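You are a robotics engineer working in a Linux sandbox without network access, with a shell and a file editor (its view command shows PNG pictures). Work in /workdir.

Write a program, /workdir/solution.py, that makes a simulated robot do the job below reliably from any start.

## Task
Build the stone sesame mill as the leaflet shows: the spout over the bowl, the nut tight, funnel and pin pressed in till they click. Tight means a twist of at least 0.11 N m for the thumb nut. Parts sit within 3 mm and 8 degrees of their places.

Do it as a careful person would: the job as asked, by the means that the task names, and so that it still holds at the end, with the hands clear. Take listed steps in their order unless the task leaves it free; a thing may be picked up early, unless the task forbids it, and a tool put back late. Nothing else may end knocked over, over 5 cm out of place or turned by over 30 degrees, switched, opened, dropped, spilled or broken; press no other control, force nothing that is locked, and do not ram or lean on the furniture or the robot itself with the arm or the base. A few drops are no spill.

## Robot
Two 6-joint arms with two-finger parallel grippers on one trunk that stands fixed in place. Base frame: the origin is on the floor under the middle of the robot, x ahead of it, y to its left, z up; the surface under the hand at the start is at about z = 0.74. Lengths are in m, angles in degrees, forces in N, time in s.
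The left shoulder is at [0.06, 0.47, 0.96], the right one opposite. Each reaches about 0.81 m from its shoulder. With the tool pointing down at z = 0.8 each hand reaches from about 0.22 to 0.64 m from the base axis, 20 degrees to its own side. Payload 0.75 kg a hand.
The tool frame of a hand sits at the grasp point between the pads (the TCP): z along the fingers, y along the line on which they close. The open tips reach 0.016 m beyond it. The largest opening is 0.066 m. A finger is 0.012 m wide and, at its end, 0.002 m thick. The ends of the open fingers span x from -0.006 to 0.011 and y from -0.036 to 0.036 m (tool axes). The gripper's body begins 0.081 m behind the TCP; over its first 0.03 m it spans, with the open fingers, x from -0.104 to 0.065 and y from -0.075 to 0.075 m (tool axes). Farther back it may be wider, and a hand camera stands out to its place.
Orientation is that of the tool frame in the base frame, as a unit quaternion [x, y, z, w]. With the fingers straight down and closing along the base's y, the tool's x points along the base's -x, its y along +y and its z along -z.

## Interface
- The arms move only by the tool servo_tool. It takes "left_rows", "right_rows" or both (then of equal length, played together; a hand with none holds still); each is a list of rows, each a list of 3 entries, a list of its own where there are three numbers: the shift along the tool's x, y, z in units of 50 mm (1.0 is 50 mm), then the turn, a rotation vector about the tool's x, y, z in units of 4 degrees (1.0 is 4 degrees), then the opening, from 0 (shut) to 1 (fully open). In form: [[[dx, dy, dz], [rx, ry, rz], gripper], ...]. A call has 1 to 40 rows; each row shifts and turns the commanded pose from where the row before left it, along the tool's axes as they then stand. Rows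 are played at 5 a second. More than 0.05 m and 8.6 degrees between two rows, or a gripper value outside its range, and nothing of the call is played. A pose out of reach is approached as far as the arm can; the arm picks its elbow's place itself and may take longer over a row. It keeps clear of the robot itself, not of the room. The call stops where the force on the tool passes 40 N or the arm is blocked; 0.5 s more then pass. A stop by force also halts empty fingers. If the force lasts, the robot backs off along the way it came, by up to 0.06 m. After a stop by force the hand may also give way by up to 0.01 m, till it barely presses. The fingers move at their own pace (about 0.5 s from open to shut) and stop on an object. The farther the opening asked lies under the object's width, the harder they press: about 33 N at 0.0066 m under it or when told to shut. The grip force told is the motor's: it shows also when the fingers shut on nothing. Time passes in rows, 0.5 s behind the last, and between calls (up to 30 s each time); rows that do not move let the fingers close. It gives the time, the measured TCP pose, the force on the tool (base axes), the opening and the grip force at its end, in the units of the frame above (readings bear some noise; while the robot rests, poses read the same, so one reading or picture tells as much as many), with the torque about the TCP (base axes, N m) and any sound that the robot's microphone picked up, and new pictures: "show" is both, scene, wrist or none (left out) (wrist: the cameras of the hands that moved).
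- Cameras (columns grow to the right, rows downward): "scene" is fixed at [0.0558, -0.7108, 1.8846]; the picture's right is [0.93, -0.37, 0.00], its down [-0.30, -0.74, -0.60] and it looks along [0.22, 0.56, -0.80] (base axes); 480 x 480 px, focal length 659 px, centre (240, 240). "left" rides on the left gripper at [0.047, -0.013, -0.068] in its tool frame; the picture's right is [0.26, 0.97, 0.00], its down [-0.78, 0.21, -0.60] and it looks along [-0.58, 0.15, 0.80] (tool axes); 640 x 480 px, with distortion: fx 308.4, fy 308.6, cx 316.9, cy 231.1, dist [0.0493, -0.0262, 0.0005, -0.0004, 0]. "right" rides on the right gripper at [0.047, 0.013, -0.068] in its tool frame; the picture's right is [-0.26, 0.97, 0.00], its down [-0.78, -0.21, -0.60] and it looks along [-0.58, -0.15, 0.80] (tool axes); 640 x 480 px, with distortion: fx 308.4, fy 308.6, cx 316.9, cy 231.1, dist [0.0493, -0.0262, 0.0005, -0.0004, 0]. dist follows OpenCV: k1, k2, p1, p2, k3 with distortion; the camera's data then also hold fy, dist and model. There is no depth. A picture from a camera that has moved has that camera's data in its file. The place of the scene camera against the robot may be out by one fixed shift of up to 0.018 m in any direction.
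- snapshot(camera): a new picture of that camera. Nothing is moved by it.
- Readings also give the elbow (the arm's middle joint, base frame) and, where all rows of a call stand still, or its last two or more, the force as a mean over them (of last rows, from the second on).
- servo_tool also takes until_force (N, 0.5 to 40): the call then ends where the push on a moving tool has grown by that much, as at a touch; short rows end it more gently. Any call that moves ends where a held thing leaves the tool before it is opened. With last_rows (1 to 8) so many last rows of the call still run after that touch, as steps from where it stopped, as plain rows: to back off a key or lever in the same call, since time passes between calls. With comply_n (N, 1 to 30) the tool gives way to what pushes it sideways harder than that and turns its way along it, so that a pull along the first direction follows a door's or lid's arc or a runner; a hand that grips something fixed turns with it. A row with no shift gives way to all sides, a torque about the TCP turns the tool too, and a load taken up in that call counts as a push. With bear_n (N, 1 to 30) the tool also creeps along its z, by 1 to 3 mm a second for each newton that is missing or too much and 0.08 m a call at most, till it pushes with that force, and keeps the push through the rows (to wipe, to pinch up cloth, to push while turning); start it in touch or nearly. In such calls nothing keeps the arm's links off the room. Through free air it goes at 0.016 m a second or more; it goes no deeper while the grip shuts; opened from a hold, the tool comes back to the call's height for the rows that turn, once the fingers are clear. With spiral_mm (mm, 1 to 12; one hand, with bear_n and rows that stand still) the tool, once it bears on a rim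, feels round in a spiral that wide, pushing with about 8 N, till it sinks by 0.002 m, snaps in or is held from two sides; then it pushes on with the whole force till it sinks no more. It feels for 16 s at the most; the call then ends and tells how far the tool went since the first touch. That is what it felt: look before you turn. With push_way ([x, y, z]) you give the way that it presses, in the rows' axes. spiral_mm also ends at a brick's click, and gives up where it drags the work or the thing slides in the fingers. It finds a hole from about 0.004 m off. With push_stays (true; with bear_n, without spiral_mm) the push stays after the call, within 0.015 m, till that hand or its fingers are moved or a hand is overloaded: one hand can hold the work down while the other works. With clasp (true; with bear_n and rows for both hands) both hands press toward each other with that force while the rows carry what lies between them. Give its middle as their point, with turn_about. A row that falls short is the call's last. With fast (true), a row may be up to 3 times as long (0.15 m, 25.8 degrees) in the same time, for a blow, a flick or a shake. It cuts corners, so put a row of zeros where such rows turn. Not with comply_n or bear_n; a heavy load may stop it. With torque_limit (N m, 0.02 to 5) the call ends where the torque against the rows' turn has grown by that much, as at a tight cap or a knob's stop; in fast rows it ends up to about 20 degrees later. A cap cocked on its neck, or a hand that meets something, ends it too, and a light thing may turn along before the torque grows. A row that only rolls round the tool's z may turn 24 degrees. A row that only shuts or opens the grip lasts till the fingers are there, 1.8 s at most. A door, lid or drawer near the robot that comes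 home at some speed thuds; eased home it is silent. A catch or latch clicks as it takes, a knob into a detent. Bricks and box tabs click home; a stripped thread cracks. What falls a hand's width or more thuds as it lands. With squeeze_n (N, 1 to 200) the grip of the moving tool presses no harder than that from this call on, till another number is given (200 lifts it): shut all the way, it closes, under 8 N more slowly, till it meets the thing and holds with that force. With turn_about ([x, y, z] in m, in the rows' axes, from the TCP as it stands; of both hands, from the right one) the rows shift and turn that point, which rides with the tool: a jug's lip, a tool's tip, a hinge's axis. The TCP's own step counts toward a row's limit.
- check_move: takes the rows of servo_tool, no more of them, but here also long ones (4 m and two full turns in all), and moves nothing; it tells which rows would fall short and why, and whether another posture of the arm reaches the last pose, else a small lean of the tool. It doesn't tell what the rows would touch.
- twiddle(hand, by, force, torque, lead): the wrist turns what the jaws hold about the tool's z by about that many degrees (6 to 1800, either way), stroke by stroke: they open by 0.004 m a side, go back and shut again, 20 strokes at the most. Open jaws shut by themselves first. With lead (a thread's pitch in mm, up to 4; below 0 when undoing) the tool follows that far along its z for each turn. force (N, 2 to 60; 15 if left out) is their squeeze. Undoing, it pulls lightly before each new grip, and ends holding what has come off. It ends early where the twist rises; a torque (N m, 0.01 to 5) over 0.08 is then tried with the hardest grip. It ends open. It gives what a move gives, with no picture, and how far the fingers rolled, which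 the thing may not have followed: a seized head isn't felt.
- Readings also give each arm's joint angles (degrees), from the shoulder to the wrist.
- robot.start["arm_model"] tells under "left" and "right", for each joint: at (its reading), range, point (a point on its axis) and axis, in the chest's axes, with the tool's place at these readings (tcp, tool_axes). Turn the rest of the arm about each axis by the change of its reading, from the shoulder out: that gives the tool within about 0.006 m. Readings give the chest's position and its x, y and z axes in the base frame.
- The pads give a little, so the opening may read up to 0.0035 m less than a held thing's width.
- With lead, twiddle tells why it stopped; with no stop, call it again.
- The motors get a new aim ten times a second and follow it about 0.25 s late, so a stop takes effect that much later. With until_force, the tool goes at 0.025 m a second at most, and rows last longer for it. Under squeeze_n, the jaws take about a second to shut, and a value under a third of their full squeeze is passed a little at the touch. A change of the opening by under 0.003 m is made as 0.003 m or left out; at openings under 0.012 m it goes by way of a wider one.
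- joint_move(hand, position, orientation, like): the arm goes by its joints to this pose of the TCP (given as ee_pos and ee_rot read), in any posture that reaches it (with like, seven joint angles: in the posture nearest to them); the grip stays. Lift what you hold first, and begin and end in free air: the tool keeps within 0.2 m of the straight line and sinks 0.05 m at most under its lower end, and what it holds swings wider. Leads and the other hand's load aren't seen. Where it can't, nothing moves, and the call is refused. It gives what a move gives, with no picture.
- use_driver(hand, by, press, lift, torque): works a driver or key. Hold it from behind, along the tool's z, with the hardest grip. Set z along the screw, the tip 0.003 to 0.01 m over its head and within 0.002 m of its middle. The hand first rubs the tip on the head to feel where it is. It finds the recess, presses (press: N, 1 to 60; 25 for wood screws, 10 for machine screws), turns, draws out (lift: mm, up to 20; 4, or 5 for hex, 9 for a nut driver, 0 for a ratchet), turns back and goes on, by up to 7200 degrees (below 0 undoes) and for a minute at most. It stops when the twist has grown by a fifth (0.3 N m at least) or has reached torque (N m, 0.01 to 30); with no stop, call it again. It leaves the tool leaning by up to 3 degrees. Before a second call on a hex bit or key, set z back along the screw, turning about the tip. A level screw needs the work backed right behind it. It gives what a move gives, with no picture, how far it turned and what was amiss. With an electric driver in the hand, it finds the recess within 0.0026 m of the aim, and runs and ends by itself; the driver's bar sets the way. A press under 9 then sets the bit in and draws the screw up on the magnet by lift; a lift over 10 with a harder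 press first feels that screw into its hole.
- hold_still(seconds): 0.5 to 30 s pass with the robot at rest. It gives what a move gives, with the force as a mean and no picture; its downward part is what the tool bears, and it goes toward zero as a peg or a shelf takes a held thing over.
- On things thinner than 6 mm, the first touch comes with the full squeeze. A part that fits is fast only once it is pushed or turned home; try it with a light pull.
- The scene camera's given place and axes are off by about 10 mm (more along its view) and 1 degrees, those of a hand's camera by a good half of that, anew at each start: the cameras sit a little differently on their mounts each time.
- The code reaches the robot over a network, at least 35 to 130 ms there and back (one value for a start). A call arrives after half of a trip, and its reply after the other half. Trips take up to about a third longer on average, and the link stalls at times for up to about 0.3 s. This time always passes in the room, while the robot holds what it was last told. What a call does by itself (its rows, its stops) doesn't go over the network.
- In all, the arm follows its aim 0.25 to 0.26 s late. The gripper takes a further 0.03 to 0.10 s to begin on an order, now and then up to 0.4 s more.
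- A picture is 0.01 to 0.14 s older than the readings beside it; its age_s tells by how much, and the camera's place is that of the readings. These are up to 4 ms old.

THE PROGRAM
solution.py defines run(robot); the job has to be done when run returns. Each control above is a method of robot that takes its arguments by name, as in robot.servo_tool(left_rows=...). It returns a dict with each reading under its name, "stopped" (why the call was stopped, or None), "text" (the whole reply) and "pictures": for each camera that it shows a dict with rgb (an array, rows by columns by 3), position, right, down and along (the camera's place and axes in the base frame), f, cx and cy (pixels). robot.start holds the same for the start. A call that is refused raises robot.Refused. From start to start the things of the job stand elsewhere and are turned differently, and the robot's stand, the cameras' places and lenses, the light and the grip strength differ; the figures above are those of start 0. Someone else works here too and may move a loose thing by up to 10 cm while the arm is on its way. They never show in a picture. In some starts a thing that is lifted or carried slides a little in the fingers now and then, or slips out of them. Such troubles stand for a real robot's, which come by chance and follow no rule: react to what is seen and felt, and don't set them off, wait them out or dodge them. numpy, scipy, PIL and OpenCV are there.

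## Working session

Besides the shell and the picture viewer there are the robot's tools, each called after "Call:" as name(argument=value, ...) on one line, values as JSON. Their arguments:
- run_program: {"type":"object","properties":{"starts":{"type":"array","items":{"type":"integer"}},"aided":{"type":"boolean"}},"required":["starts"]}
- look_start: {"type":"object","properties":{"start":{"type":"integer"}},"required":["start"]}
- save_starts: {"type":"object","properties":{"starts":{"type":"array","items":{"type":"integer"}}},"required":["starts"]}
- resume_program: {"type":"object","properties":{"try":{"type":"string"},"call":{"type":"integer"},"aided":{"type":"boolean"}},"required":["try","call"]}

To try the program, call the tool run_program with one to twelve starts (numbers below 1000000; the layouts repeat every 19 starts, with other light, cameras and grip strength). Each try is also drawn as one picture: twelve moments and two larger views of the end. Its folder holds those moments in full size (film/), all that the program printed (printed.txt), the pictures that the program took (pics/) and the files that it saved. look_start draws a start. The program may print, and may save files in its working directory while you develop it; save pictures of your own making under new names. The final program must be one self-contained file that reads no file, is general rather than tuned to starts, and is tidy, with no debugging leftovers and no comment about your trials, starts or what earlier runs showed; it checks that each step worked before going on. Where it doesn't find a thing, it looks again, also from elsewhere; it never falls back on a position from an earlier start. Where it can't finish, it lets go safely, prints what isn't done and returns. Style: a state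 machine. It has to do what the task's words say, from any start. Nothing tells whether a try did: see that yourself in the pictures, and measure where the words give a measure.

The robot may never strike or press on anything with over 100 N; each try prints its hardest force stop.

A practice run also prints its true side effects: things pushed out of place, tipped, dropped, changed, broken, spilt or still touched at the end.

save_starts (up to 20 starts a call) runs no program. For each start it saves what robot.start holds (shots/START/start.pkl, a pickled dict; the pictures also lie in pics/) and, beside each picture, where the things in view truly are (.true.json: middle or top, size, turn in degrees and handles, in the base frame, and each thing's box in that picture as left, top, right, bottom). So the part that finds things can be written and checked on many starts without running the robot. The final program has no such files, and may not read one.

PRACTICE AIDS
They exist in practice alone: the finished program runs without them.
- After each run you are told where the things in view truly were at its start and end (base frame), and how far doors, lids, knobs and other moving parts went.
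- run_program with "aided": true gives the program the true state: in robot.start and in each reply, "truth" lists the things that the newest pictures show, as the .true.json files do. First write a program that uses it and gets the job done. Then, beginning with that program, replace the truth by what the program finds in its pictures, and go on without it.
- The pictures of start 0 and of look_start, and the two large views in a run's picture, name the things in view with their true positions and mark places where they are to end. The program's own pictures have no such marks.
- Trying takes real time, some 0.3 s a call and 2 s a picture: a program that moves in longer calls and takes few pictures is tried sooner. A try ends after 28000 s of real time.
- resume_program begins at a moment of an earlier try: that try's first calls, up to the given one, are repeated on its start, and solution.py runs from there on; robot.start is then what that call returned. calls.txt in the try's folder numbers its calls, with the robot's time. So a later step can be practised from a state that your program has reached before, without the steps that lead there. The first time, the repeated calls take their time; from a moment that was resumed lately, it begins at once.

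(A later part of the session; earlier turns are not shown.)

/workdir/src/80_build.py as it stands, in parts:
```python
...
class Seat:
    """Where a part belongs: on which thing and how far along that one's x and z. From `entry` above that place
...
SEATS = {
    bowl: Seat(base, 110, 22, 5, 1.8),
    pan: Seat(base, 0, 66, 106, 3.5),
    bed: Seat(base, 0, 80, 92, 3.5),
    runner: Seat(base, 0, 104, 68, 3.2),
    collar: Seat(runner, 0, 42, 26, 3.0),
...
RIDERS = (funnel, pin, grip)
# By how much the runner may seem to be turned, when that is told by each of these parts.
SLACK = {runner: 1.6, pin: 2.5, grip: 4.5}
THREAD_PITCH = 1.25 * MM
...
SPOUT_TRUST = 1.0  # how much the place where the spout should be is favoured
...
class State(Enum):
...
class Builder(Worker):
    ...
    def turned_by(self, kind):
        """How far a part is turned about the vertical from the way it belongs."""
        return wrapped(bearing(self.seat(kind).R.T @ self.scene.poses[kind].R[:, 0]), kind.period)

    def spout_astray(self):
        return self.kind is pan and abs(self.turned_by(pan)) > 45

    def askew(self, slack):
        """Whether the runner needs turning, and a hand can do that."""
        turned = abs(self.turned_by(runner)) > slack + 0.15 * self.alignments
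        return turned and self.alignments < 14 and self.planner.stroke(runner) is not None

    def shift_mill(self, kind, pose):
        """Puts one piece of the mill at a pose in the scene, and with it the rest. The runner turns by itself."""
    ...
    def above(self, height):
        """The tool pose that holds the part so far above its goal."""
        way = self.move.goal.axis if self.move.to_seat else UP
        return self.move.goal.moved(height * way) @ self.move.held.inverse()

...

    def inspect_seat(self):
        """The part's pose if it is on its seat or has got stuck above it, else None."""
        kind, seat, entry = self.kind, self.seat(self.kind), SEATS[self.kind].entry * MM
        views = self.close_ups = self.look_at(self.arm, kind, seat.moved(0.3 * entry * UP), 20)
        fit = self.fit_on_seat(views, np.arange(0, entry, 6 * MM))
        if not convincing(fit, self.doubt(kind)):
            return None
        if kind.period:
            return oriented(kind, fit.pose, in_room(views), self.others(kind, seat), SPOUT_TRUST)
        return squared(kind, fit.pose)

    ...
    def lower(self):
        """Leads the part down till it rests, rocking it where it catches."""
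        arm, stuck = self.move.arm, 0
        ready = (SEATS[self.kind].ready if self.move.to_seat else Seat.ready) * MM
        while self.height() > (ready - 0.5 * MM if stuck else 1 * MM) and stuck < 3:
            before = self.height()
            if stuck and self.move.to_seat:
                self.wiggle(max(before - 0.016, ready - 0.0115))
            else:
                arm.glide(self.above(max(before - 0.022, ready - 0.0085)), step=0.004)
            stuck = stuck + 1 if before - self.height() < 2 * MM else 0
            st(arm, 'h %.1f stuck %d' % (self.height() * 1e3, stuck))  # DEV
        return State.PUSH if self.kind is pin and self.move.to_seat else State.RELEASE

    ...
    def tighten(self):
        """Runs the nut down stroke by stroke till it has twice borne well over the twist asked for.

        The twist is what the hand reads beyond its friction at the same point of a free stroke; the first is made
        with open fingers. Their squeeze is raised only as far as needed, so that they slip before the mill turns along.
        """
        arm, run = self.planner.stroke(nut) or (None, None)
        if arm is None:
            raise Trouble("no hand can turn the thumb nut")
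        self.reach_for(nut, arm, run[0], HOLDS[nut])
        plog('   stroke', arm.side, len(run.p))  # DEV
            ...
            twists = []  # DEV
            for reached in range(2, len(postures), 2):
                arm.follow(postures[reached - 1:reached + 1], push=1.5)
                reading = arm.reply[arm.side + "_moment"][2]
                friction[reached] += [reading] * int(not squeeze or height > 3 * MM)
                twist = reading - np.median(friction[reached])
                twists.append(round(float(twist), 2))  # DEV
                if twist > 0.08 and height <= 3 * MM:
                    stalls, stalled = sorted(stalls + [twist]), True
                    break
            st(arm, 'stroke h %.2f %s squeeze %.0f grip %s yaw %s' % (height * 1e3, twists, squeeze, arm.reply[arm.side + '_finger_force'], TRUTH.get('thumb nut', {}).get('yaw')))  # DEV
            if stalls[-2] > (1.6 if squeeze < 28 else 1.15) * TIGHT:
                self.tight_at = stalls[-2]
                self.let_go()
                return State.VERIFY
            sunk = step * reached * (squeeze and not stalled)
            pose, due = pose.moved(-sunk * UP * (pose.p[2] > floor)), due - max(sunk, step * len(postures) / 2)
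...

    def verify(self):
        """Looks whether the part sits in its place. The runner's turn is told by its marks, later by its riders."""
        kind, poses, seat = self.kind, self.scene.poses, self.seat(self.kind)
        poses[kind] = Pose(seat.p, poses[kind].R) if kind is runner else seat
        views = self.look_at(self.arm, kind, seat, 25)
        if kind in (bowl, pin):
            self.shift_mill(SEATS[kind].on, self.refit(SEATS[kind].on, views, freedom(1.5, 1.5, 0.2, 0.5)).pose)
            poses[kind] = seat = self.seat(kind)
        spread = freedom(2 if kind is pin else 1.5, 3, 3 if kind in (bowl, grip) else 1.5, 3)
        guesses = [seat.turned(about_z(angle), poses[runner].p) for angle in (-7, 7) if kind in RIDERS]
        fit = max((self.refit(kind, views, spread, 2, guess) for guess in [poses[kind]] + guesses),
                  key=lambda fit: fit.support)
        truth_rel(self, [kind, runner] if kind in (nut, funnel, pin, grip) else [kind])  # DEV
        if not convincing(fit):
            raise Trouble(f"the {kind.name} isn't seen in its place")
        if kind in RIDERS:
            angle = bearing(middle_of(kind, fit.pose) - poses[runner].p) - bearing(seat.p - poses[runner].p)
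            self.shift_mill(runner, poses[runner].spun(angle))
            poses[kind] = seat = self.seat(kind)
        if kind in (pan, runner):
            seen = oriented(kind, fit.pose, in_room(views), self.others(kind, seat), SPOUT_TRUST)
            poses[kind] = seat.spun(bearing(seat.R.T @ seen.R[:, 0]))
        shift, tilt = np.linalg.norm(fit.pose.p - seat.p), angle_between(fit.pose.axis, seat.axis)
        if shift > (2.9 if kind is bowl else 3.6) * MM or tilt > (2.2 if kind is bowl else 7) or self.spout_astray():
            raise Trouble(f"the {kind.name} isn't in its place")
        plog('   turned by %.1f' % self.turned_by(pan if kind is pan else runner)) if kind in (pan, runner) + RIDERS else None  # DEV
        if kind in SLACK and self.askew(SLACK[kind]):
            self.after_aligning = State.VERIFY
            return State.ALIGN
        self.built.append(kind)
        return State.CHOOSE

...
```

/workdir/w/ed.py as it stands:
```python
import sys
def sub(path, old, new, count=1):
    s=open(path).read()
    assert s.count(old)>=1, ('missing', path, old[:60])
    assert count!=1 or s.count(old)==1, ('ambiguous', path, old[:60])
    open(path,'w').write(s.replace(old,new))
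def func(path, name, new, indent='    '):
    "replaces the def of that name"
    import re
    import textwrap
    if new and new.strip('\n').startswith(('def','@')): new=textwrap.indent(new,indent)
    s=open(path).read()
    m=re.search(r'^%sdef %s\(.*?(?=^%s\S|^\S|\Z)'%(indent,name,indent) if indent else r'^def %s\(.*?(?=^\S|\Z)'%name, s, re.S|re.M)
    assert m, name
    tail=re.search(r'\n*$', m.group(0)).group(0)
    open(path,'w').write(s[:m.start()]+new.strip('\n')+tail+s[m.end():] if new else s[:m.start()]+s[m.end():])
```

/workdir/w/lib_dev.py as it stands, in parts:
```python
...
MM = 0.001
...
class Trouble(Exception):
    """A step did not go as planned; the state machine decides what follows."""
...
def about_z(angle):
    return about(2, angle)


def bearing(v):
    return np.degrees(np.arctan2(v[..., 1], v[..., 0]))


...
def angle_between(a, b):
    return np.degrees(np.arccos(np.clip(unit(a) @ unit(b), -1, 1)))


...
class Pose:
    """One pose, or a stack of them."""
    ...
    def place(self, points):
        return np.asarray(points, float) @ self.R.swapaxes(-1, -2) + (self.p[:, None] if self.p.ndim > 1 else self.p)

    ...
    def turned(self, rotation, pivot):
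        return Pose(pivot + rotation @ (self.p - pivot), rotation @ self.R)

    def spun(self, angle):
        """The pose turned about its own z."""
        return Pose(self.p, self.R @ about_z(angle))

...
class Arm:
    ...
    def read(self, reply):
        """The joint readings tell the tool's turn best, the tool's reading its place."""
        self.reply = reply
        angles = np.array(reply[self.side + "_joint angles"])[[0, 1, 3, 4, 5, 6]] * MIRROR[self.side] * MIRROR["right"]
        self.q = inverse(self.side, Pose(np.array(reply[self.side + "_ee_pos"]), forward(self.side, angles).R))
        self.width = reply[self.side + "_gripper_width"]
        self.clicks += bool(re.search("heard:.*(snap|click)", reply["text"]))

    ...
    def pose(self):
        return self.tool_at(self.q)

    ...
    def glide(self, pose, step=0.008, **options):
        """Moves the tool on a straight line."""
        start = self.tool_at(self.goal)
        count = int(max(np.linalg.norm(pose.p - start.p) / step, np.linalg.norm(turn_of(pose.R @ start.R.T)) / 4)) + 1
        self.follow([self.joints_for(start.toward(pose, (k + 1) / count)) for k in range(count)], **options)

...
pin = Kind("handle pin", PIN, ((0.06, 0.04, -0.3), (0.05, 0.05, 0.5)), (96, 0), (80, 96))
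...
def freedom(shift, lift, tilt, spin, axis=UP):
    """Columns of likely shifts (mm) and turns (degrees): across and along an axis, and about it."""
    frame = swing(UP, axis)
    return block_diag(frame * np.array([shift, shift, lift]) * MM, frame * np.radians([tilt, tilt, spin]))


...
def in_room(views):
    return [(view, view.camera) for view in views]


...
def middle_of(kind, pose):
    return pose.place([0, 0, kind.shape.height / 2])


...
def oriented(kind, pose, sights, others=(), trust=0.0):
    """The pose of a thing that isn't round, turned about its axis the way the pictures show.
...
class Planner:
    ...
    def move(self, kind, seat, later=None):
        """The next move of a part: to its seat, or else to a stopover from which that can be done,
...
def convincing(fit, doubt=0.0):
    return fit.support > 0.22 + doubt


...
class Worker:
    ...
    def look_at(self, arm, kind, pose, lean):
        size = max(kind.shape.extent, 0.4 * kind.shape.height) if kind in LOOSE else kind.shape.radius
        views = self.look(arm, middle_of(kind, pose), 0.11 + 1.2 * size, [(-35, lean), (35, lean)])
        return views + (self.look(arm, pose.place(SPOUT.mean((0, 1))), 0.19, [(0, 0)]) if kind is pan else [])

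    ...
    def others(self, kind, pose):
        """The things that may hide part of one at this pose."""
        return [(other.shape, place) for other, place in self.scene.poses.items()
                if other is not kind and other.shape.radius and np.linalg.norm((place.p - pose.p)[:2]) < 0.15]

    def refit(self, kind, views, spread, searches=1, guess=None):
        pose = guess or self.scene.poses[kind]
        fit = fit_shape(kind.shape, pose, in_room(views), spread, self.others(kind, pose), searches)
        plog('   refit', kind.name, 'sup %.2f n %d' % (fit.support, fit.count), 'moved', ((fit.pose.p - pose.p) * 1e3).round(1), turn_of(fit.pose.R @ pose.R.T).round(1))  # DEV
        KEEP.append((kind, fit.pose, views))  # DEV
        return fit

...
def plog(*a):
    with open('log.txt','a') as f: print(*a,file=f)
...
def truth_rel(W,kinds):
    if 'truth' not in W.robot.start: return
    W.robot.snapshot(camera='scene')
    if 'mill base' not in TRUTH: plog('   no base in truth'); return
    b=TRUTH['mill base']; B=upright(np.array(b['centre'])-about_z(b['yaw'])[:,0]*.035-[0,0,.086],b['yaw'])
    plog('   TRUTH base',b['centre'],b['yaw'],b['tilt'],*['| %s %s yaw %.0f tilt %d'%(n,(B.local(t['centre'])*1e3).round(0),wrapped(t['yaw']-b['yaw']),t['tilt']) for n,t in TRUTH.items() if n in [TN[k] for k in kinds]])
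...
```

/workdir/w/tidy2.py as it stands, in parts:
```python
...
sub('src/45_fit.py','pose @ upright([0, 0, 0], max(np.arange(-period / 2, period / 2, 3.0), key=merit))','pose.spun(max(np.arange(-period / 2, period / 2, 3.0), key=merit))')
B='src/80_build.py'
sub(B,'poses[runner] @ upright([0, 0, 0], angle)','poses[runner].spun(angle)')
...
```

```bash
cd /workdir && cat src/60_plan.py
```

```text
# ---------------------------------------------------------------- planning grasps and views

HEADINGS = np.arange(0, 360, 10)
PAD_MIDDLE = 3 * MM
FINGERTIP = np.array([[x, 0, FINGER[0, 0]] for x in FINGER[0, 1:3]]) * MM
SIGHT = unit([-0.42, 0.0, 0.91])


def box_points(x0, x1, half_width, z0, z1):
    axes = [np.linspace(a, b, int(abs(b - a) / 14) + 2) for a, b in ((x0, x1), (-half_width, half_width), (z0, z1))]
    x, y, z = (grid.ravel() for grid in np.meshgrid(*axes))
    return np.c_[x, y, z][(x == x0) | (x == x1) | (np.abs(y) == half_width) | (z == z0)]


# The gripper's rail, its camera, the bracket opposite the camera and the wrist.
BODY = np.vstack([box_points(-20, 20, 76, -70, -97), box_points(20, 67, 28, -66, -90),
                  box_points(-110, -30, 27, -93, -120)] + [ring(45, z, count=10) for z in (-130, -170, -210)]) * MM


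def hand_cloud(width):
    """Points on the fingers and the gripper's body, each with the room that it needs."""
    corners = finger_corners(width, np.array([16.5, 13, 9, 4, -1, -7, -13, -20, -28, -36, -44, -53, -62]))
    corners[..., 1] = np.clip(corners[..., 1], -width / 2 - 0.033, width / 2 + 0.033)
    fingers = np.concatenate([corners, (corners + corners[:, :, [1, 3, 0, 2]]) / 2], 2).reshape(-1, 3)
    margins = np.r_[1 * MM + 0.06 * (16.5 * MM - fingers[:, 2]), np.full(len(BODY), 7 * MM)]
    return np.c_[np.vstack([fingers, BODY]), margins]


@dataclass(frozen=True)
class Hold:
    """How a part is held: with the fingers closing across its axis on a band of this width.

    `spots` pair a height on its axis with the tool z that meets it, in mm, the best first;
    `leans` are the angles between axis and fingers; `squeeze` and `weight` are in N. Where the band is `shallow`,
    leaning fingers meet the axis with their leading corners. To press, the hand goes down by `plunge` from there.
    """
    width: float
    spots: tuple
    leans: tuple
    squeeze: float
    weight: float = 0.0
    shallow: bool = False
    plunge: float = 0.0
    leeway: float = 0.011

    @property
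    def opening(self):
        return min(self.width + self.leeway, FULL_OPENING)

    def style(self, height, depth, lean):
        """The tool poses of one style at all headings. On a shallow band the fingers end at one height at any lean."""
        pad, axes = np.array([PAD_MIDDLE, 0, depth * MM]), leaning(HEADINGS, lean)
        if self.shallow:
            pad[0] += np.clip(0.12 * lean, -5.5, 5.5) * MM
            height += (depth - FINGER[0, 0]) - ((FINGERTIP - pad) @ axes[0, 2]).min() / MM
        return Pose(height * MM * UP - axes @ pad, axes)

    @cached_property
    def grasps(self):
        """Tool poses in the part's frame, by style and heading."""
        styles = [self.style(height, depth, lean) for height, depth in self.spots for lean in self.leans]
        return Pose(np.concatenate([style.p for style in styles]), np.concatenate([style.R for style in styles]))

    @cached_property
    def drawbacks(self):
        """What speaks against each style."""
        return np.array([0.1 * rank + (0.004 + 0.001 * self.weight) * abs(lean) + 0.1 * (lean < 0)
                         for rank in range(len(self.spots)) for lean in self.leans])


STEEP = (0, 10, 20, 28, 35, 40, 45, 50, 55, 60, -15, -28)
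FLAT = STEEP + (66, 73, -36, -41, -48, -56)
ANY = FLAT + (85, 100, 115, -70, -90, -110)
HOLDS = {
    bowl: Hold(0.058, ((32, 4), (32, 8)), STEEP, 20, 0.6),
    pan: Hold(0.0396, ((8.8, 14),), STEEP, 200, 2.5, shallow=True),
    bed: Hold(0.0302, ((30.3, 13),), STEEP, 200, 5.0, shallow=True),
    runner: Hold(0.040, ((36, 12),), STEEP, 200, 6.0, shallow=True),
    collar: Hold(0.026, ((8, 13), (9.5, 13)), STEEP, 20),
    nut: Hold(0.0295, ((10, 11), (12, 13)), STEEP, 20),
    funnel: Hold(0.0334, ((38, 9), (38, 12.5), (41, 12.5)), ANY, 20),
    pin: Hold(0.010, ((30, 12.5), (34, 14.5), (44, 13.5), (24, 13.5), (6, 13)), ANY, 200),
    grip: Hold(0.0222, ((33, 8), (36, 12)), FLAT, 20),
}
# Friction doesn't bear the push: the open fingers wedge in the funnel's mouth, and slide onto the pin's flange.
PRESSES = {funnel: Hold(0.004, ((51.5, 11),), STEEP, 0, shallow=True, plunge=9 * MM),
           pin: Hold(0.010, ((21.6, 14.5), (24.6, 14.5)), STEEP, 200, shallow=True, plunge=3 * MM, leeway=0.02)}


@dataclass
class Move:
    """One carrying of a part. `grasp` is the tool in the part's frame; `taken` and `held` are the part in the
    tool's frame, as the fingers shut on it and as it was last seen."""
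    worth: float
    arm: Arm
    grasp: Pose
    goal: Pose
    to_seat: bool = True
    taken: Pose = None
    held: Pose = None


def squared(kind, pose):
    """A round part's pose, turned about its own axis so that its y is level."""
    if kind.period:
        return pose
    return Pose(pose.p, about_z(bearing(pose.axis)) @ about_y(angle_between(pose.axis, UP)))


def spins(kind):
    """The turns about its axis with which a part may be put down. The runner can be turned once it is on."""
    return np.arange(0, 360, 10 if kind is runner else kind.period or 10)


def eased(count):
    """Shares from 0 to 1 in so many steps, short ones at both ends."""
    return (1 - np.cos(np.linspace(0, np.pi, count + 1))) / 2


class Planner:
    """Chooses grasps, views and routes. `whim` blurs its ranking, so that what has failed is tried another way."""

    def __init__(self, arms, scene):
        self.arms, self.scene = arms, scene
        self.whim, self.random = 0.0, np.random.default_rng(0)

    def rise(self, kind, pose):
        """How far a part has to be lifted from a pose to be free of all beneath it."""
        points, rest = pose.place(kind.shape.points), self.scene.supposing(kind, None)
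        blocked = [lift for lift in np.arange(0.03, 0.16, 0.004) if rest.gaps(points + lift * UP).min() < 0.014]
        return max(blocked, default=0.03) + 0.004

    def merits(self, kind, pose, grasps, hold):
        """How well each arm can take or leave a part at a pose with each grasp; below 0 where it can't.

        A stretched elbow mistakes its own friction for force, the more so under load.
        """
        rise, hover = self.rise(kind, pose), self.scene.hover(kind, pose)
        pose = pose.moved(-hover * UP) if abs(hover) < 4 * MM else pose
        tools, reach = pose @ grasps, []
        for arm in self.arms:
            low, high = arm.joints_for(tools), arm.joints_for(tools.moved(rise * UP))
            ease = np.minimum(np.minimum(joint_margin(low), joint_margin(high)) / 15,
                              (np.minimum(low, high)[:, 2] - JOINT_LOW[2]) / (25 + 5 * hold.weight))
            reach.append(np.where(np.abs(low - high).max(1) < 50, np.minimum(ease, 1), -1))
        reach = np.array(reach)
        room = np.where(reach.max(0) > 0, 2.5 * MM, -1.0)
        there, gone, wide = self.scene.supposing(kind, pose), self.scene.supposing(kind, None), hand_cloud(hold.opening)
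        shut = hand_cloud(hold.width) if hold.squeeze else wide
        for scene, cloud, lift in ((there, wide[:16], 0.0), (there, wide[::7], 0.0), (there, wide, 0.0),
                                   (there, wide, 0.01), (there, wide, 0.025), (gone, shut, -hold.plunge)):
            chosen = np.flatnonzero(room > 0)
            if len(chosen):
                room[chosen] = np.minimum(room[chosen], scene.clearance(tools[chosen].moved(lift * UP), cloud))
        merits = 1 + np.sqrt(np.abs(room) / (2.5 * MM)) + np.sqrt(np.abs(reach))
        return np.where((room > 0) & (reach > 0), merits + self.whim * self.random.random(reach.shape), -9)

    def options(self, kind, pose, holds=HOLDS):
        """The merits of a part's usual grasps, by arm, style and heading."""
        return self.merits(kind, pose, holds[kind].grasps, holds[kind]).reshape(2, -1, len(HEADINGS))

    def pair(self, kind, start, taking, goal, leaving):
        """The best move from a start to a goal, given the options at both ends. Heavy parts are best kept level."""
        hold = HOLDS[kind]
        ends = (np.arange(len(HEADINGS))[:, None] + spins(kind) // 10) % len(HEADINGS)
        worth = taking[..., None] + leaving[..., ends] - hold.drawbacks[:, None, None]
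        worth -= 0.002 * np.abs(wrapped(spins(kind), kind.period or 10))
        for arm, worths in zip(self.arms, worth) if hold.weight else ():
            first, last = (arm.joints_for(pose @ hold.grasps).reshape(-1, len(HEADINGS), 6) for pose in (start, goal))
            halfway = arm.tool_at(((first[:, :, None] + last[:, ends]) / 2).reshape(-1, 6))
            level = (halfway.R[:, 2] * hold.grasps.R[:, 2].repeat(len(spins(kind)), 0)).sum(1)
            tilts = np.degrees(np.arccos(level.clip(-1, 1))).reshape(worths.shape)
            worths -= 0.006 * hold.weight * np.maximum(tilts - 6, 0)
        arm, style, heading, k = np.unravel_index(worth.argmax(), worth.shape)
        grasp = hold.grasps[style * len(HEADINGS) + heading]
        return Move(worth.max(), self.arms[arm], grasp, goal.spun(spins(kind)[k]))

    def stopovers(self, kind, arms):
        """Poses in which a part can be put down for a while, within reach of these arms."""
        for x, y, _ in self.scene.free_spots(kind, arms):
            for heading in range(0, kind.period or (360 if kind.tilts[0] else 1), 60):
                pose = resting(kind, about_z(heading) @ about_y(kind.tilts[0]), x, y)
                pose = pose.moved(-self.scene.hover(kind, pose) * UP)
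                if self.scene.supposing(kind, None).gaps(pose.moved(0.01 * UP).place(kind.shape.points)).min() > 7 * MM:
                    yield pose

    def move(self, kind, seat, later=None):
        """The next move of a part: to its seat, or else to a stopover from which that can be done,
        now or, if a `later` planner is given, in that one's scene."""
        start = self.scene.poses[kind]
        taking, leaving = self.options(kind, start), (later or self).options(kind, seat)
        best = self.pair(kind, start, taking - 9 * bool(later), seat, leaving)
        arms = [self.arms[options.max((1, 2)).argmax()] for options in (taking, leaving)]
        for stopover in self.stopovers(kind, arms) if taking.max() > 0 and leaving.max() > 0 else ():
            if best.worth > (3.6 if best.to_seat else 4.2):
                break
            there = self.options(kind, stopover)
            first = self.pair(kind, start, taking, stopover, there)
            second = self.pair(kind, stopover, later.options(kind, stopover) if later else there, seat, leaving)
            first = replace(first, worth=min(first.worth, second.worth - 0.8), to_seat=False)
            best = max(best, first, key=lambda move: move.worth)
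        return best if best.worth > 0 else None

    def leaving(self, kind, arm, held, place):
        """The best tool pose for leaving a part at a place, as it lies in the hand, or None."""
        turns = spins(kind)
        grasps = Pose(np.zeros((len(turns), 3)), about_z(turns)) @ held.inverse()
        merits = self.merits(kind, place, grasps, HOLDS[kind])[self.arms.index(arm)] - 0.004 * np.abs(wrapped(turns))
        return place @ grasps[merits.argmax()] if merits.max() > 0 else None

    def pressing(self, kind):
        """The arm and the grasp that yield least in pressing a part home."""
        pose, hold, choices = self.scene.poses[kind], PRESSES[kind], []
        for arm, merits in zip(self.arms, self.options(kind, pose, PRESSES) - hold.drawbacks[:, None]):
            for k in np.flatnonzero(merits > 0):
                q = arm.joints_for(pose @ hold.grasps[k])
                softness = np.sum((arm.give(q, push=20) / 5) ** 2) + 0.02 * max(55 - q[2], 0)
                choices.append((merits.flat[k] - softness, arm, hold.grasps[k]))
        if not choices:
            raise Trouble(f"no hand can press the {kind.name}")
        return max(choices, key=lambda choice: choice[0])[1:]

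    def stroke(self, kind):
        """The arm and the run of tool poses, in the part's frame, that turn it farthest clockwise; or None."""
        pose, grasps, count = self.scene.poses[kind], HOLDS[kind].grasps, len(HEADINGS)
        runs = []
        for arm, options in zip(self.arms, self.options(kind, pose)):
            postures = arm.joints_for(pose @ grasps)
            for style, first in np.argwhere(options > 2.2):
                run = style * count + (first - np.arange(13)) % count
                leaps = np.r_[0, np.abs(np.diff(postures[run], axis=0)).max(1)]
                run = run[:np.argmin(np.r_[(options.ravel()[run] > 2.2) & (leaps < 25), False])]
                merit = options.ravel()[run].min() - HOLDS[kind].drawbacks[style]
                runs.append((len(run) + 6 * merit, arm, grasps[run]))
        return max(runs, key=lambda run: run[0])[1:] if runs else None

    def vantages(self, arm, target, distance, wishes):
        """For each wished heading (from the arm's own) and lean, the nearest free tool pose that shows the target."""
        grids = np.meshgrid(np.arange(-90, 91, 10), np.arange(-25, 56, 5), [1, 1.25, 1.6])
        headings, leans, scales = (grid.ravel() for grid in grids)
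        axes = leaning(bearing(target - SHOULDER[arm.side]) + headings, leans)
        focus = CAMERA_PLACE[arm.side] + distance * scales[:, None] * SIGHT
        tools = Pose(target - (axes @ focus[..., None])[..., 0], axes)
        postures = arm.joints_for(tools)
        free = np.flatnonzero((joint_margin(postures) > 3) & (postures[:, 2] > 30))
        free = free[self.scene.clearance(tools[free], hand_cloud(FULL_OPENING)) > 0.018]
        chosen = [free[np.argmin(np.hypot(headings[free] - heading, leans[free] - lean) + 50 * scales[free])]
                  for heading, lean in wishes if len(free)]
        return [tools[k] for k in dict.fromkeys(chosen)]

    def route(self, arm, end, cloud, scene, pace=1.0):
        """Postures that ease from the present one to another, arching over whatever stands between."""
        shares, routes = eased(int(1.5 * len(arm.between(arm.goal, end))) + 4)[:, None], []
        arch = np.sqrt(np.abs(np.sin(np.pi * shares))) * [0, -1, 0, 0, 0, 0]
        for height in (0, 2, 4, 7, 10, 14, 19, 25):
            postures = arm.goal + shares * (end - arm.goal) + height * arch
            tools = arm.tool_at(postures)
            room = scene.clearance(tools, cloud)
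            gone = [np.linalg.norm(tools.p - tools.p[k], axis=1) for k in (0, -1)]
            spare = (room - np.minimum(0.02, np.minimum(room[0] + 0.1 * gone[0], room[-1] + 0.1 * gone[1]))).min()
            routes.append((spare - 0.15 * MM * height, postures, tools))
            if spare > -2 * MM:
                break
        _, postures, tools = max(routes, key=lambda route: route[0])
        way = np.r_[0, np.cumsum(row_shares(tools))]
        marks = way[-1] * eased(int(1.4 * way[-1] / pace) + 3)[1:]
        return np.transpose([np.interp(marks, way, angles) for angles in postures.T])
```

```bash
cd /workdir && awk '/^ENTER wooden/{f=1} f' runs/035_start91/log.txt | cut -c1-200 | head -30; echo; awk '/^ENTER wooden/{f=1} f' runs/042_start104/log.txt | cut -c1-200 | head -20
```

```text
ENTER wooden grip n 778 t 1618
      down 14 lag [-1.6 -2.3  3.5] dq [ 0.01 -0.69  0.5  -0.27  0.26  0.35] F [-6.3, -5.1, -4.2] M [-0.11, -0.04, 0.02] w 21.2 n 779
      down 0 lag [1.2 0.1 1.3] dq [-0.1   0.1  -0.37  0.1   0.13  0.11] F [-0.5, 0.9, 3.2] M [-0.25, 0.15, 0.05] w 21.2 n 780
      probe 0 0 h 27.1 lag [ 0.2 -0.1 -4.9] dq [-0.19  0.49 -0.01  0.6  -0.02 -0.72] F [-3.6, -2.8, 2.0] M [0.08, -0.06, -0.02] w 21.2 n 781
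LOWER wooden grip n 781 t 1621
      h 5.1 stuck 0 lag [1.7 0.5 0. ] dq [-0.15  0.25 -0.39  0.29 -0.03 -0.31] F [-0.4, -0.4, 5.3] M [-0.11, 0.28, 0.03] w 20.8 n 782
      h -0.6 stuck 0 lag [3.  1.9 4.4] dq [-0.09  0.07 -0.75  0.14 -0.1  -0.15] F [3.7, 3.3, 11.0] M [-0.31, 0.21, 0.04] w 20.8 n 783
RELEASE wooden grip n 783 t 1628
      eased lag [2.9 1.9 1.1] dq [-0.09  0.22 -0.37  0.18 -0.63 -0.22] F [3.7, 4.8, 7.1] M [0.05, -0.16, -0.04] w 20.8 n 784
VERIFY wooden grip n 786 t 1633
   refit wooden grip sup 0.59 n 115 moved [1.  0.2 0.3] [-2.6  2.5  0. ]
   refit wooden grip sup 0.62 n 118 moved [5.5 0.  0.2] [-2.7  2.   0.1]
   refit wooden grip sup 0.58 n 116 moved [-3.2 -0.1  0.2] [-2.3  2.2  0. ]
   TRUTH base [0.496, -0.047, 0.826] -89.0 0 | runner stone [ -1.  -0. 125.] yaw -1 tilt 0 | wooden grip [ 34.   2. 160.] yaw -79 tilt 5
   turned by 4.4
CHOOSE wooden grip n 791 t 1638
FINISH  n 791 t 1638
   TRUTH base [0.496, -0.047, 0.826] -89.0 0 | sesame bowl [110.  -0.  39.] yaw -102 tilt 0 | catch pan [13. -1. 74.] yaw 0 tilt 0 | furrowed millstone [-0. -0. 98.] yaw 89 tilt 0 | runner stone [ -1.

ENTER wooden grip n 836 t 2161
      down 14 lag [ 1.   0.6 -0.2] dq [ 0.04  0.35 -0.62 -0.27  0.26  0.2 ] F [-5.5, -7.3, -1.6] M [0.19, -0.07, 0.05] w 20.8 n 837
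      down 0 lag [ 0.3 -0.3 -4.4] dq [ 0.03  0.27  0.25 -0.24 -0.23  0.06] F [17.4, 20.5, 2.1] M [-0.32, 0.13, 0.0] w 20.8 n 838
      down 14 lag [-0.9  0.7 -1.2] dq [ 0.03  0.07  0.08  0.23 -0.06 -0.22] F [16.1, 19.5, 3.8] M [-0.29, 0.13, -0.02] w 20.8 n 840
      down 0 lag [-1.3  0.3 -2.3] dq [ 0.04  0.1   0.2   0.26 -0.01 -0.04] F [17.3, 21.2, 3.1] M [-0.27, 0.14, 0.0] w 20.8 n 841
      down 14 lag [ 0.4 -0.1  1. ] dq [ 0.04  0.07 -0.32 -0.28  0.25  0.11] F [14.9, 18.8, 2.2] M [-0.17, 0.2, 0.02] w 20.8 n 843
      down 0 lag [-0.7 -0.3  1.1] dq [ 0.04 -0.01 -0.25 -0.04  0.45  0.26] F [13.3, 17.0, 2.6] M [-0.29, 0.18, 0.02] w 20.8 n 844
      probe 0 0 h 27.1 tilt 3.3 truth [0.454, 0.019, 0.926] lag [-0.4 -1.  -4.9] dq [-0.05  0.04  0.79  0.07 -0.54  0.06] F [15.5, 20.0, 2.1] M [-0.3, 0.13, 0.0] w 20.8 n 845
LOWER wooden grip n 845 t 2178
      h 4.6 stuck 0 lag [-0.3 -1.1 -0.5] dq [-0.08 -0.42  0.93  0.16 -0.74 -0.02] F [4.2, 5.2, 4.0] M [-0.25, 0.14, -0.01] w 20.8 n 846
      h 0.3 stuck 0 lag [ 0.5 -0.1  5.3] dq [-0.05 -0.71  0.49  0.08 -0.51  0.04] F [5.8, 6.9, 8.4] M [-0.39, 0.24, 0.02] w 20.8 n 847
RELEASE wooden grip n 847 t 2185
      eased lag [ 0.3 -0.4  1. ] dq [-0.06 -0.62  1.14  0.11 -1.26 -0.03] F [-4.4, -5.5, 1.1] M [0.3, -0.31, 0.01] w 20.8 n 848
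VERIFY wooden grip n 850 t 2191
   refit wooden grip sup 0.58 n 124 moved [ 0.4 -0.3 -0. ] [-0.6  0.6 -0. ]
   refit wooden grip sup 0.55 n 126 moved [ 4.5  0.2 -0.1] [-0.4  0.4 -0. ]
   refit wooden grip sup 0.57 n 125 moved [-3.9 -1.1 -0.1] [-0.4  1.  -0.1]
   TRUTH base [0.453, 0.017, 0.826] -83.0 0 | runner stone [ -0.   0. 125.] yaw 1 tilt 0 | wooden grip [ 34.   2. 159.] yaw 70 tilt 2
   turned by 2.9
CHOOSE wooden grip n 855 t 2199
```

```bash
cd /workdir && python - <<'EOF'
exec(open('w/ed.py').read())
p='src/80_build.py'
sub(p,"""# By how much the runner may seem to be turned, when that is told by each of these parts.
SLACK = {runner: 1.6, pin: 2.5, grip: 4.5}""","""# By how much the runner may seem to be turned once each of these parts is on.
SLACK = {runner: 1.6, pin: 2.5, grip: 3.5}""")
sub(p,'''        """Leads the part down till it rests, rocking it where it catches."""
        arm, stuck = self.move.arm, 0
        ready = (SEATS[self.kind].ready if self.move.to_seat else Seat.ready) * MM
''','''        """Leads the part down till it rests, rocking it where it catches. A push on the grip would slant the pin."""
        arm, stuck = self.move.arm, 0
        ready = (SEATS[self.kind].ready if self.move.to_seat else Seat.ready) * MM
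        lowest = -1 * MM if self.kind is grip and self.move.to_seat else ready - 0.0085
''')
sub(p,"arm.glide(self.above(max(before - 0.022, ready - 0.0085)), step=0.004)","arm.glide(self.above(max(before - 0.022, lowest)), step=0.004)")
sub(p,"stalls, stalled = sorted(stalls + [twist]), True","stalls, stalled = sorted(stalls + [twist * (squeeze > 14)]), True")
sub(p,'''        """Runs the nut down stroke by stroke till it has twice borne well over the twist asked for.
''','''        """Runs the nut down stroke by stroke till, firmly held, it has twice borne well over the twist asked for.
''')
sub(p,'''    def inspect_seat(self):''','''    def fit_in_place(self, kind, views):
        """Fits a part where it belongs. One that rides on the runner tells how far the runner is turned."""
        poses, carrier = self.scene.poses, SEATS[kind].on
        if kind in (bowl, funnel, pin):
            self.shift_mill(carrier, self.refit(carrier, views, freedom(1.5, 1.5, 0.2, 0.5)).pose)
            poses[kind] = self.seat(kind)
        spread, seat = freedom(2 if kind is pin else 1.5, 3, 3 if kind in (bowl, grip) else 1.5, 3), self.seat(kind)
        guesses = [seat.turned(about_z(angle), poses[runner].p) for angle in (-7, 7) if kind in RIDERS]
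        fit = max((self.refit(kind, views, spread, 2, guess) for guess in [poses[kind]] + guesses),
                  key=lambda fit: fit.support)
        if kind in RIDERS and convincing(fit):
            angle = bearing(middle_of(kind, fit.pose) - poses[runner].p) - bearing(seat.p - poses[runner].p)
            self.shift_mill(runner, poses[runner].spun(angle))
            poses[kind] = self.seat(kind)
        return fit

    def inspect_seat(self):''')
func(p,'verify','''
def verify(self):
    """Looks whether the part sits in its place. The runner's turn is told by its marks, later by the funnel,
    which cannot lean as the pin can."""
    kind, poses, seat = self.kind, self.scene.poses, self.seat(self.kind)
    poses[kind] = Pose(seat.p, poses[kind].R) if kind is runner else seat
    views = self.look_at(self.arm, kind, seat, 25)
    fit, seat = self.fit_in_place(kind, views), self.seat(kind)
    truth_rel(self, [kind, runner] if kind in (nut, funnel, pin, grip) else [kind])  # DEV
    if not convincing(fit):
        raise Trouble(f"the {kind.name} isn't seen in its place")
    if kind in (pan, runner):
        seen = oriented(kind, fit.pose, in_room(views), self.others(kind, seat), SPOUT_TRUST)
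        poses[kind] = seat.spun(bearing(seat.R.T @ seen.R[:, 0]))
    shift, tilt = np.linalg.norm(fit.pose.p - seat.p), angle_between(fit.pose.axis, seat.axis)
    if shift > (2.9 if kind is bowl else 3.6) * MM or tilt > (2.2 if kind is bowl else 7) or self.spout_astray():
        raise Trouble(f"the {kind.name} isn't in its place")
    if kind in (pin, grip):
        self.fit_in_place(funnel, views)
        poses[kind] = self.seat(kind)
    plog('   turned by %.1f' % self.turned_by(pan if kind is pan else runner)) if kind in (pan, runner) + RIDERS else None  # DEV
    if kind in SLACK and self.askew(SLACK[kind]):
        self.after_aligning = State.VERIFY
        return State.ALIGN
    self.built.append(kind)
    return State.CHOOSE
''')
EOF
diff w/src_bak13/80_build.py src/80_build.py; cat runs/043_start120/printed.txt; awk '/^CHOOSE/{c++} c>=1' runs/041_start101/log.txt | grep -E "^[A-Z]|probe|TRUTH|move " | cut -c1-200 | head -70
```

```text
28,29c28,29
< # By how much the runner may seem to be turned, when that is told by each of these parts.
< SLACK = {runner: 1.6, pin: 2.5, grip: 4.5}
---
> # By how much the runner may seem to be turned once each of these parts is on.
> SLACK = {runner: 1.6, pin: 2.5, grip: 3.5}
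268a269,284
>     def fit_in_place(self, kind, views):
>         """Fits a part where it belongs. One that rides on the runner tells how far the runner is turned."""
>         poses, carrier = self.scene.poses, SEATS[kind].on
>         if kind in (bowl, funnel, pin):
>             self.shift_mill(carrier, self.refit(carrier, views, freedom(1.5, 1.5, 0.2, 0.5)).pose)
>             poses[kind] = self.seat(kind)
>         spread, seat = freedom(2 if kind is pin else 1.5, 3, 3 if kind in (bowl, grip) else 1.5, 3), self.seat(kind)
>         guesses = [seat.turned(about_z(angle), poses[runner].p) for angle in (-7, 7) if kind in RIDERS]
>         fit = max((self.refit(kind, views, spread, 2, guess) for guess in [poses[kind]] + guesses),
>                   key=lambda fit: fit.support)
>         if kind in RIDERS and convincing(fit):
>             angle = bearing(middle_of(kind, fit.pose) - poses[runner].p) - bearing(seat.p - poses[runner].p)
>             self.shift_mill(runner, poses[runner].spun(angle))
>             poses[kind] = self.seat(kind)
>         return fit
> 
457c473
<         """Leads the part down till it rests, rocking it where it catches."""
---
>         """Leads the part down till it rests, rocking it where it catches. A push on the grip would slant the pin."""
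459a476
>         lowest = -1 * MM if self.kind is grip and self.move.to_seat else ready - 0.0085
465c482
<                 arm.glide(self.above(max(before - 0.022, ready - 0.0085)), step=0.004)
---
>                 arm.glide(self.above(max(before - 0.022, lowest)), step=0.004)
535c552
<         """Runs the nut down stroke by stroke till it has twice borne well over the twist asked for.
---
>         """Runs the nut down stroke by stroke till, firmly held, it has twice borne well over the twist asked for.
557c574
<                     stalls, stalled = sorted(stalls + [twist]), True
---
>                     stalls, stalled = sorted(stalls + [twist * (squeeze > 14)]), True
579c596,597
<         """Looks whether the part sits in its place. The runner's turn is told by its marks, later by its riders."""
---
>         """Looks whether the part sits in its place. The runner's turn is told by its marks, later by the funnel,
>         which cannot lean as the pin can."""
583,589c601
<         if kind in (bowl, pin):
<             self.shift_mill(SEATS[kind].on, self.refit(SEATS[kind].on, views, freedom(1.5, 1.5, 0.2, 0.5)).pose)
<             poses[kind] = seat = self.seat(kind)
<         spread = freedom(2 if kind is pin else 1.5, 3, 3 if kind in (bowl, grip) else 1.5, 3)
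<         guesses = [seat.turned(about_z(angle), poses[runner].p) for angle in (-7, 7) if kind in RIDERS]
<         fit = max((self.refit(kind, views, spread, 2, guess) for guess in [poses[kind]] + guesses),
<                   key=lambda fit: fit.support)
---
>         fit, seat = self.fit_in_place(kind, views), self.seat(kind)
593,596d604
<         if kind in RIDERS:
<             angle = bearing(middle_of(kind, fit.pose) - poses[runner].p) - bearing(seat.p - poses[runner].p)
<             self.shift_mill(runner, poses[runner].spun(angle))
<             poses[kind] = seat = self.seat(kind)
602a611,613
>         if kind in (pin, grip):
>             self.fit_in_place(funnel, views)
>             poses[kind] = self.seat(kind)
Trouble in step VERIFY (bowl): the bowl isn't in its place
Trouble in step VERIFY (bowl): the bowl isn't in its place
Trouble in step VERIFY (bowl): the bowl isn't in its place
Trouble in step VERIFY (bowl): the bowl isn't in its place
The mill is built. The thumb nut bore 0.19 N m; funnel and pin clicked.
CHOOSE furrowed stone n 281 t 68
LOCATE runner stone n 281 t 69
PLAN runner stone n 285 t 75
   move 5.4 left True lean 40 [-0.6  1.6 49.9]
AIM runner stone n 285 t 75
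PICK runner stone n 289 t 83
CARRY runner stone n 299 t 97
ENTER runner stone n 302 t 105
      probe 0 0 h 51.2 tilt 0.2 truth [0.468, -0.009, 0.916] lag [-1.8 -0.1 -2.8] dq [-0.07  0.01  0.44 -0.27 -0.27  0.33] F [0.7, -1.3, 0.2] M [0.16, 0.21, 0.06] w 39.1 n 305
LOWER runner stone n 305 t 111
RELEASE runner stone n 308 t 118
VERIFY runner stone n 311 t 122
   TRUTH base [0.505, -0.018, 0.826] -14.0 0 | runner stone [ -0.   1. 126.] yaw 42 tilt 1
ALIGN runner stone n 316 t 129
VERIFY runner stone n 325 t 149
   TRUTH base [0.505, -0.018, 0.826] -14.0 0 | runner stone [ -1.  -1. 125.] yaw 0 tilt 0
CHOOSE runner stone n 330 t 156
```

```bash
cd /workdir && grep -l "bowl isn't in its place" runs/0[2-4]*/log.txt runs/04*/printed.txt | while read f; do echo $f $(grep -c "bowl isn't in its place" $f); done; for r in 036_start101 037_start101 040_start101; do echo == $r; awk '/^(CHOOSE|LOCATE|PLAN|AIM|PICK|CARRY|ENTER|RELEASE|VERIFY|RECOVER|STEER|LOWER)/{cur=$2} cur=="bowl"' runs/$r/log.txt | grep -E "^(VERIFY|TROUBLE)|probe|TRUTH|move |in hand" | cut -c1-190 | head -40; done
```

```text
runs/029_start29/log.txt 8
runs/030_start40/log.txt 1
runs/033_start51/log.txt 1
runs/033_start58/log.txt 1
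runs/033_start59/log.txt 1
runs/035_start82/log.txt 1
runs/036_start101/log.txt 1
runs/036_start103/log.txt 5
runs/036_start93/log.txt 1
runs/036_start97/log.txt 1
runs/036_start99/log.txt 1
runs/043_start120/printed.txt 4
== 036_start101
   move 5.7 right True lean 40 [ 0.2  0.1 37. ]
   in hand sup 0.22/0.44 [22.5  0.1 29. ] moved [-1.1 -0.4  0.1] [ 0.5 -2.7 -0.2] wide [-4.3 -0.5  6.5] [  0.4 -11.3   0.1] w 55.0 n 178 182
   in hand sup 0.41/0.51 [18.2 -0.3 35.5] moved [ 0.  -0.1  0. ] [ 0. -0. -0.] wide [-0.2  0.   0.8] [ 0.2 -2.3 -0. ] w 55.0 n 181 184
      probe 0 0 h -0.5 lag [-0.   0.6  2.5] dq [-0.08 -0.09 -0.24  0.46  0.32 -0.36] F [-2.5, -2.3, 7.2] M [-0.23, 0.31, 0.11] w 54.6 n 81
VERIFY bowl n 84 t 288
   TRUTH base [0.505, -0.018, 0.826] -14.0 0 | sesame bowl [108.  -2.  41.] yaw -156 tilt 5
TROUBLE the bowl isn't in its place
   move 5.6 right True lean 55 [-1.  -1.2 36.8]
   in hand sup 0.48/0.51 [30.3  0.2 22.4] moved [-1.7  0.3  1. ] [ 0.1 -1.2 -0.1] wide [-2.2  0.7 -0.1] [ 2.3 -3.2  2.9] w 55.0 n 78 184
   in hand sup 0.45/0.47 [30.3  0.2 22.4] moved [-0.6  0.2  0.1] [-0.  -0.6  0. ] wide [-2.2  0.7 -0.1] [-0.9 -3.2  0.5] w 55.0 n 79 118
      probe 0 0 h 0.4 lag [0.4 0.8 3.4] dq [ 0.04 -0.32  0.18  0.7  -0.1  -0.66] F [-11.1, -7.3, 8.5] M [-0.06, -0.04, -0.06] w 55.0 n 168
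VERIFY bowl n 171 t 414
   TRUTH base [0.505, -0.018, 0.826] -14.0 0 | sesame bowl [110.   0.  39.] yaw -156 tilt 0
== 037_start101
== 040_start101awk: fatal: cannot open file `runs/040_start101/log.txt' for reading: No such file or directory
```

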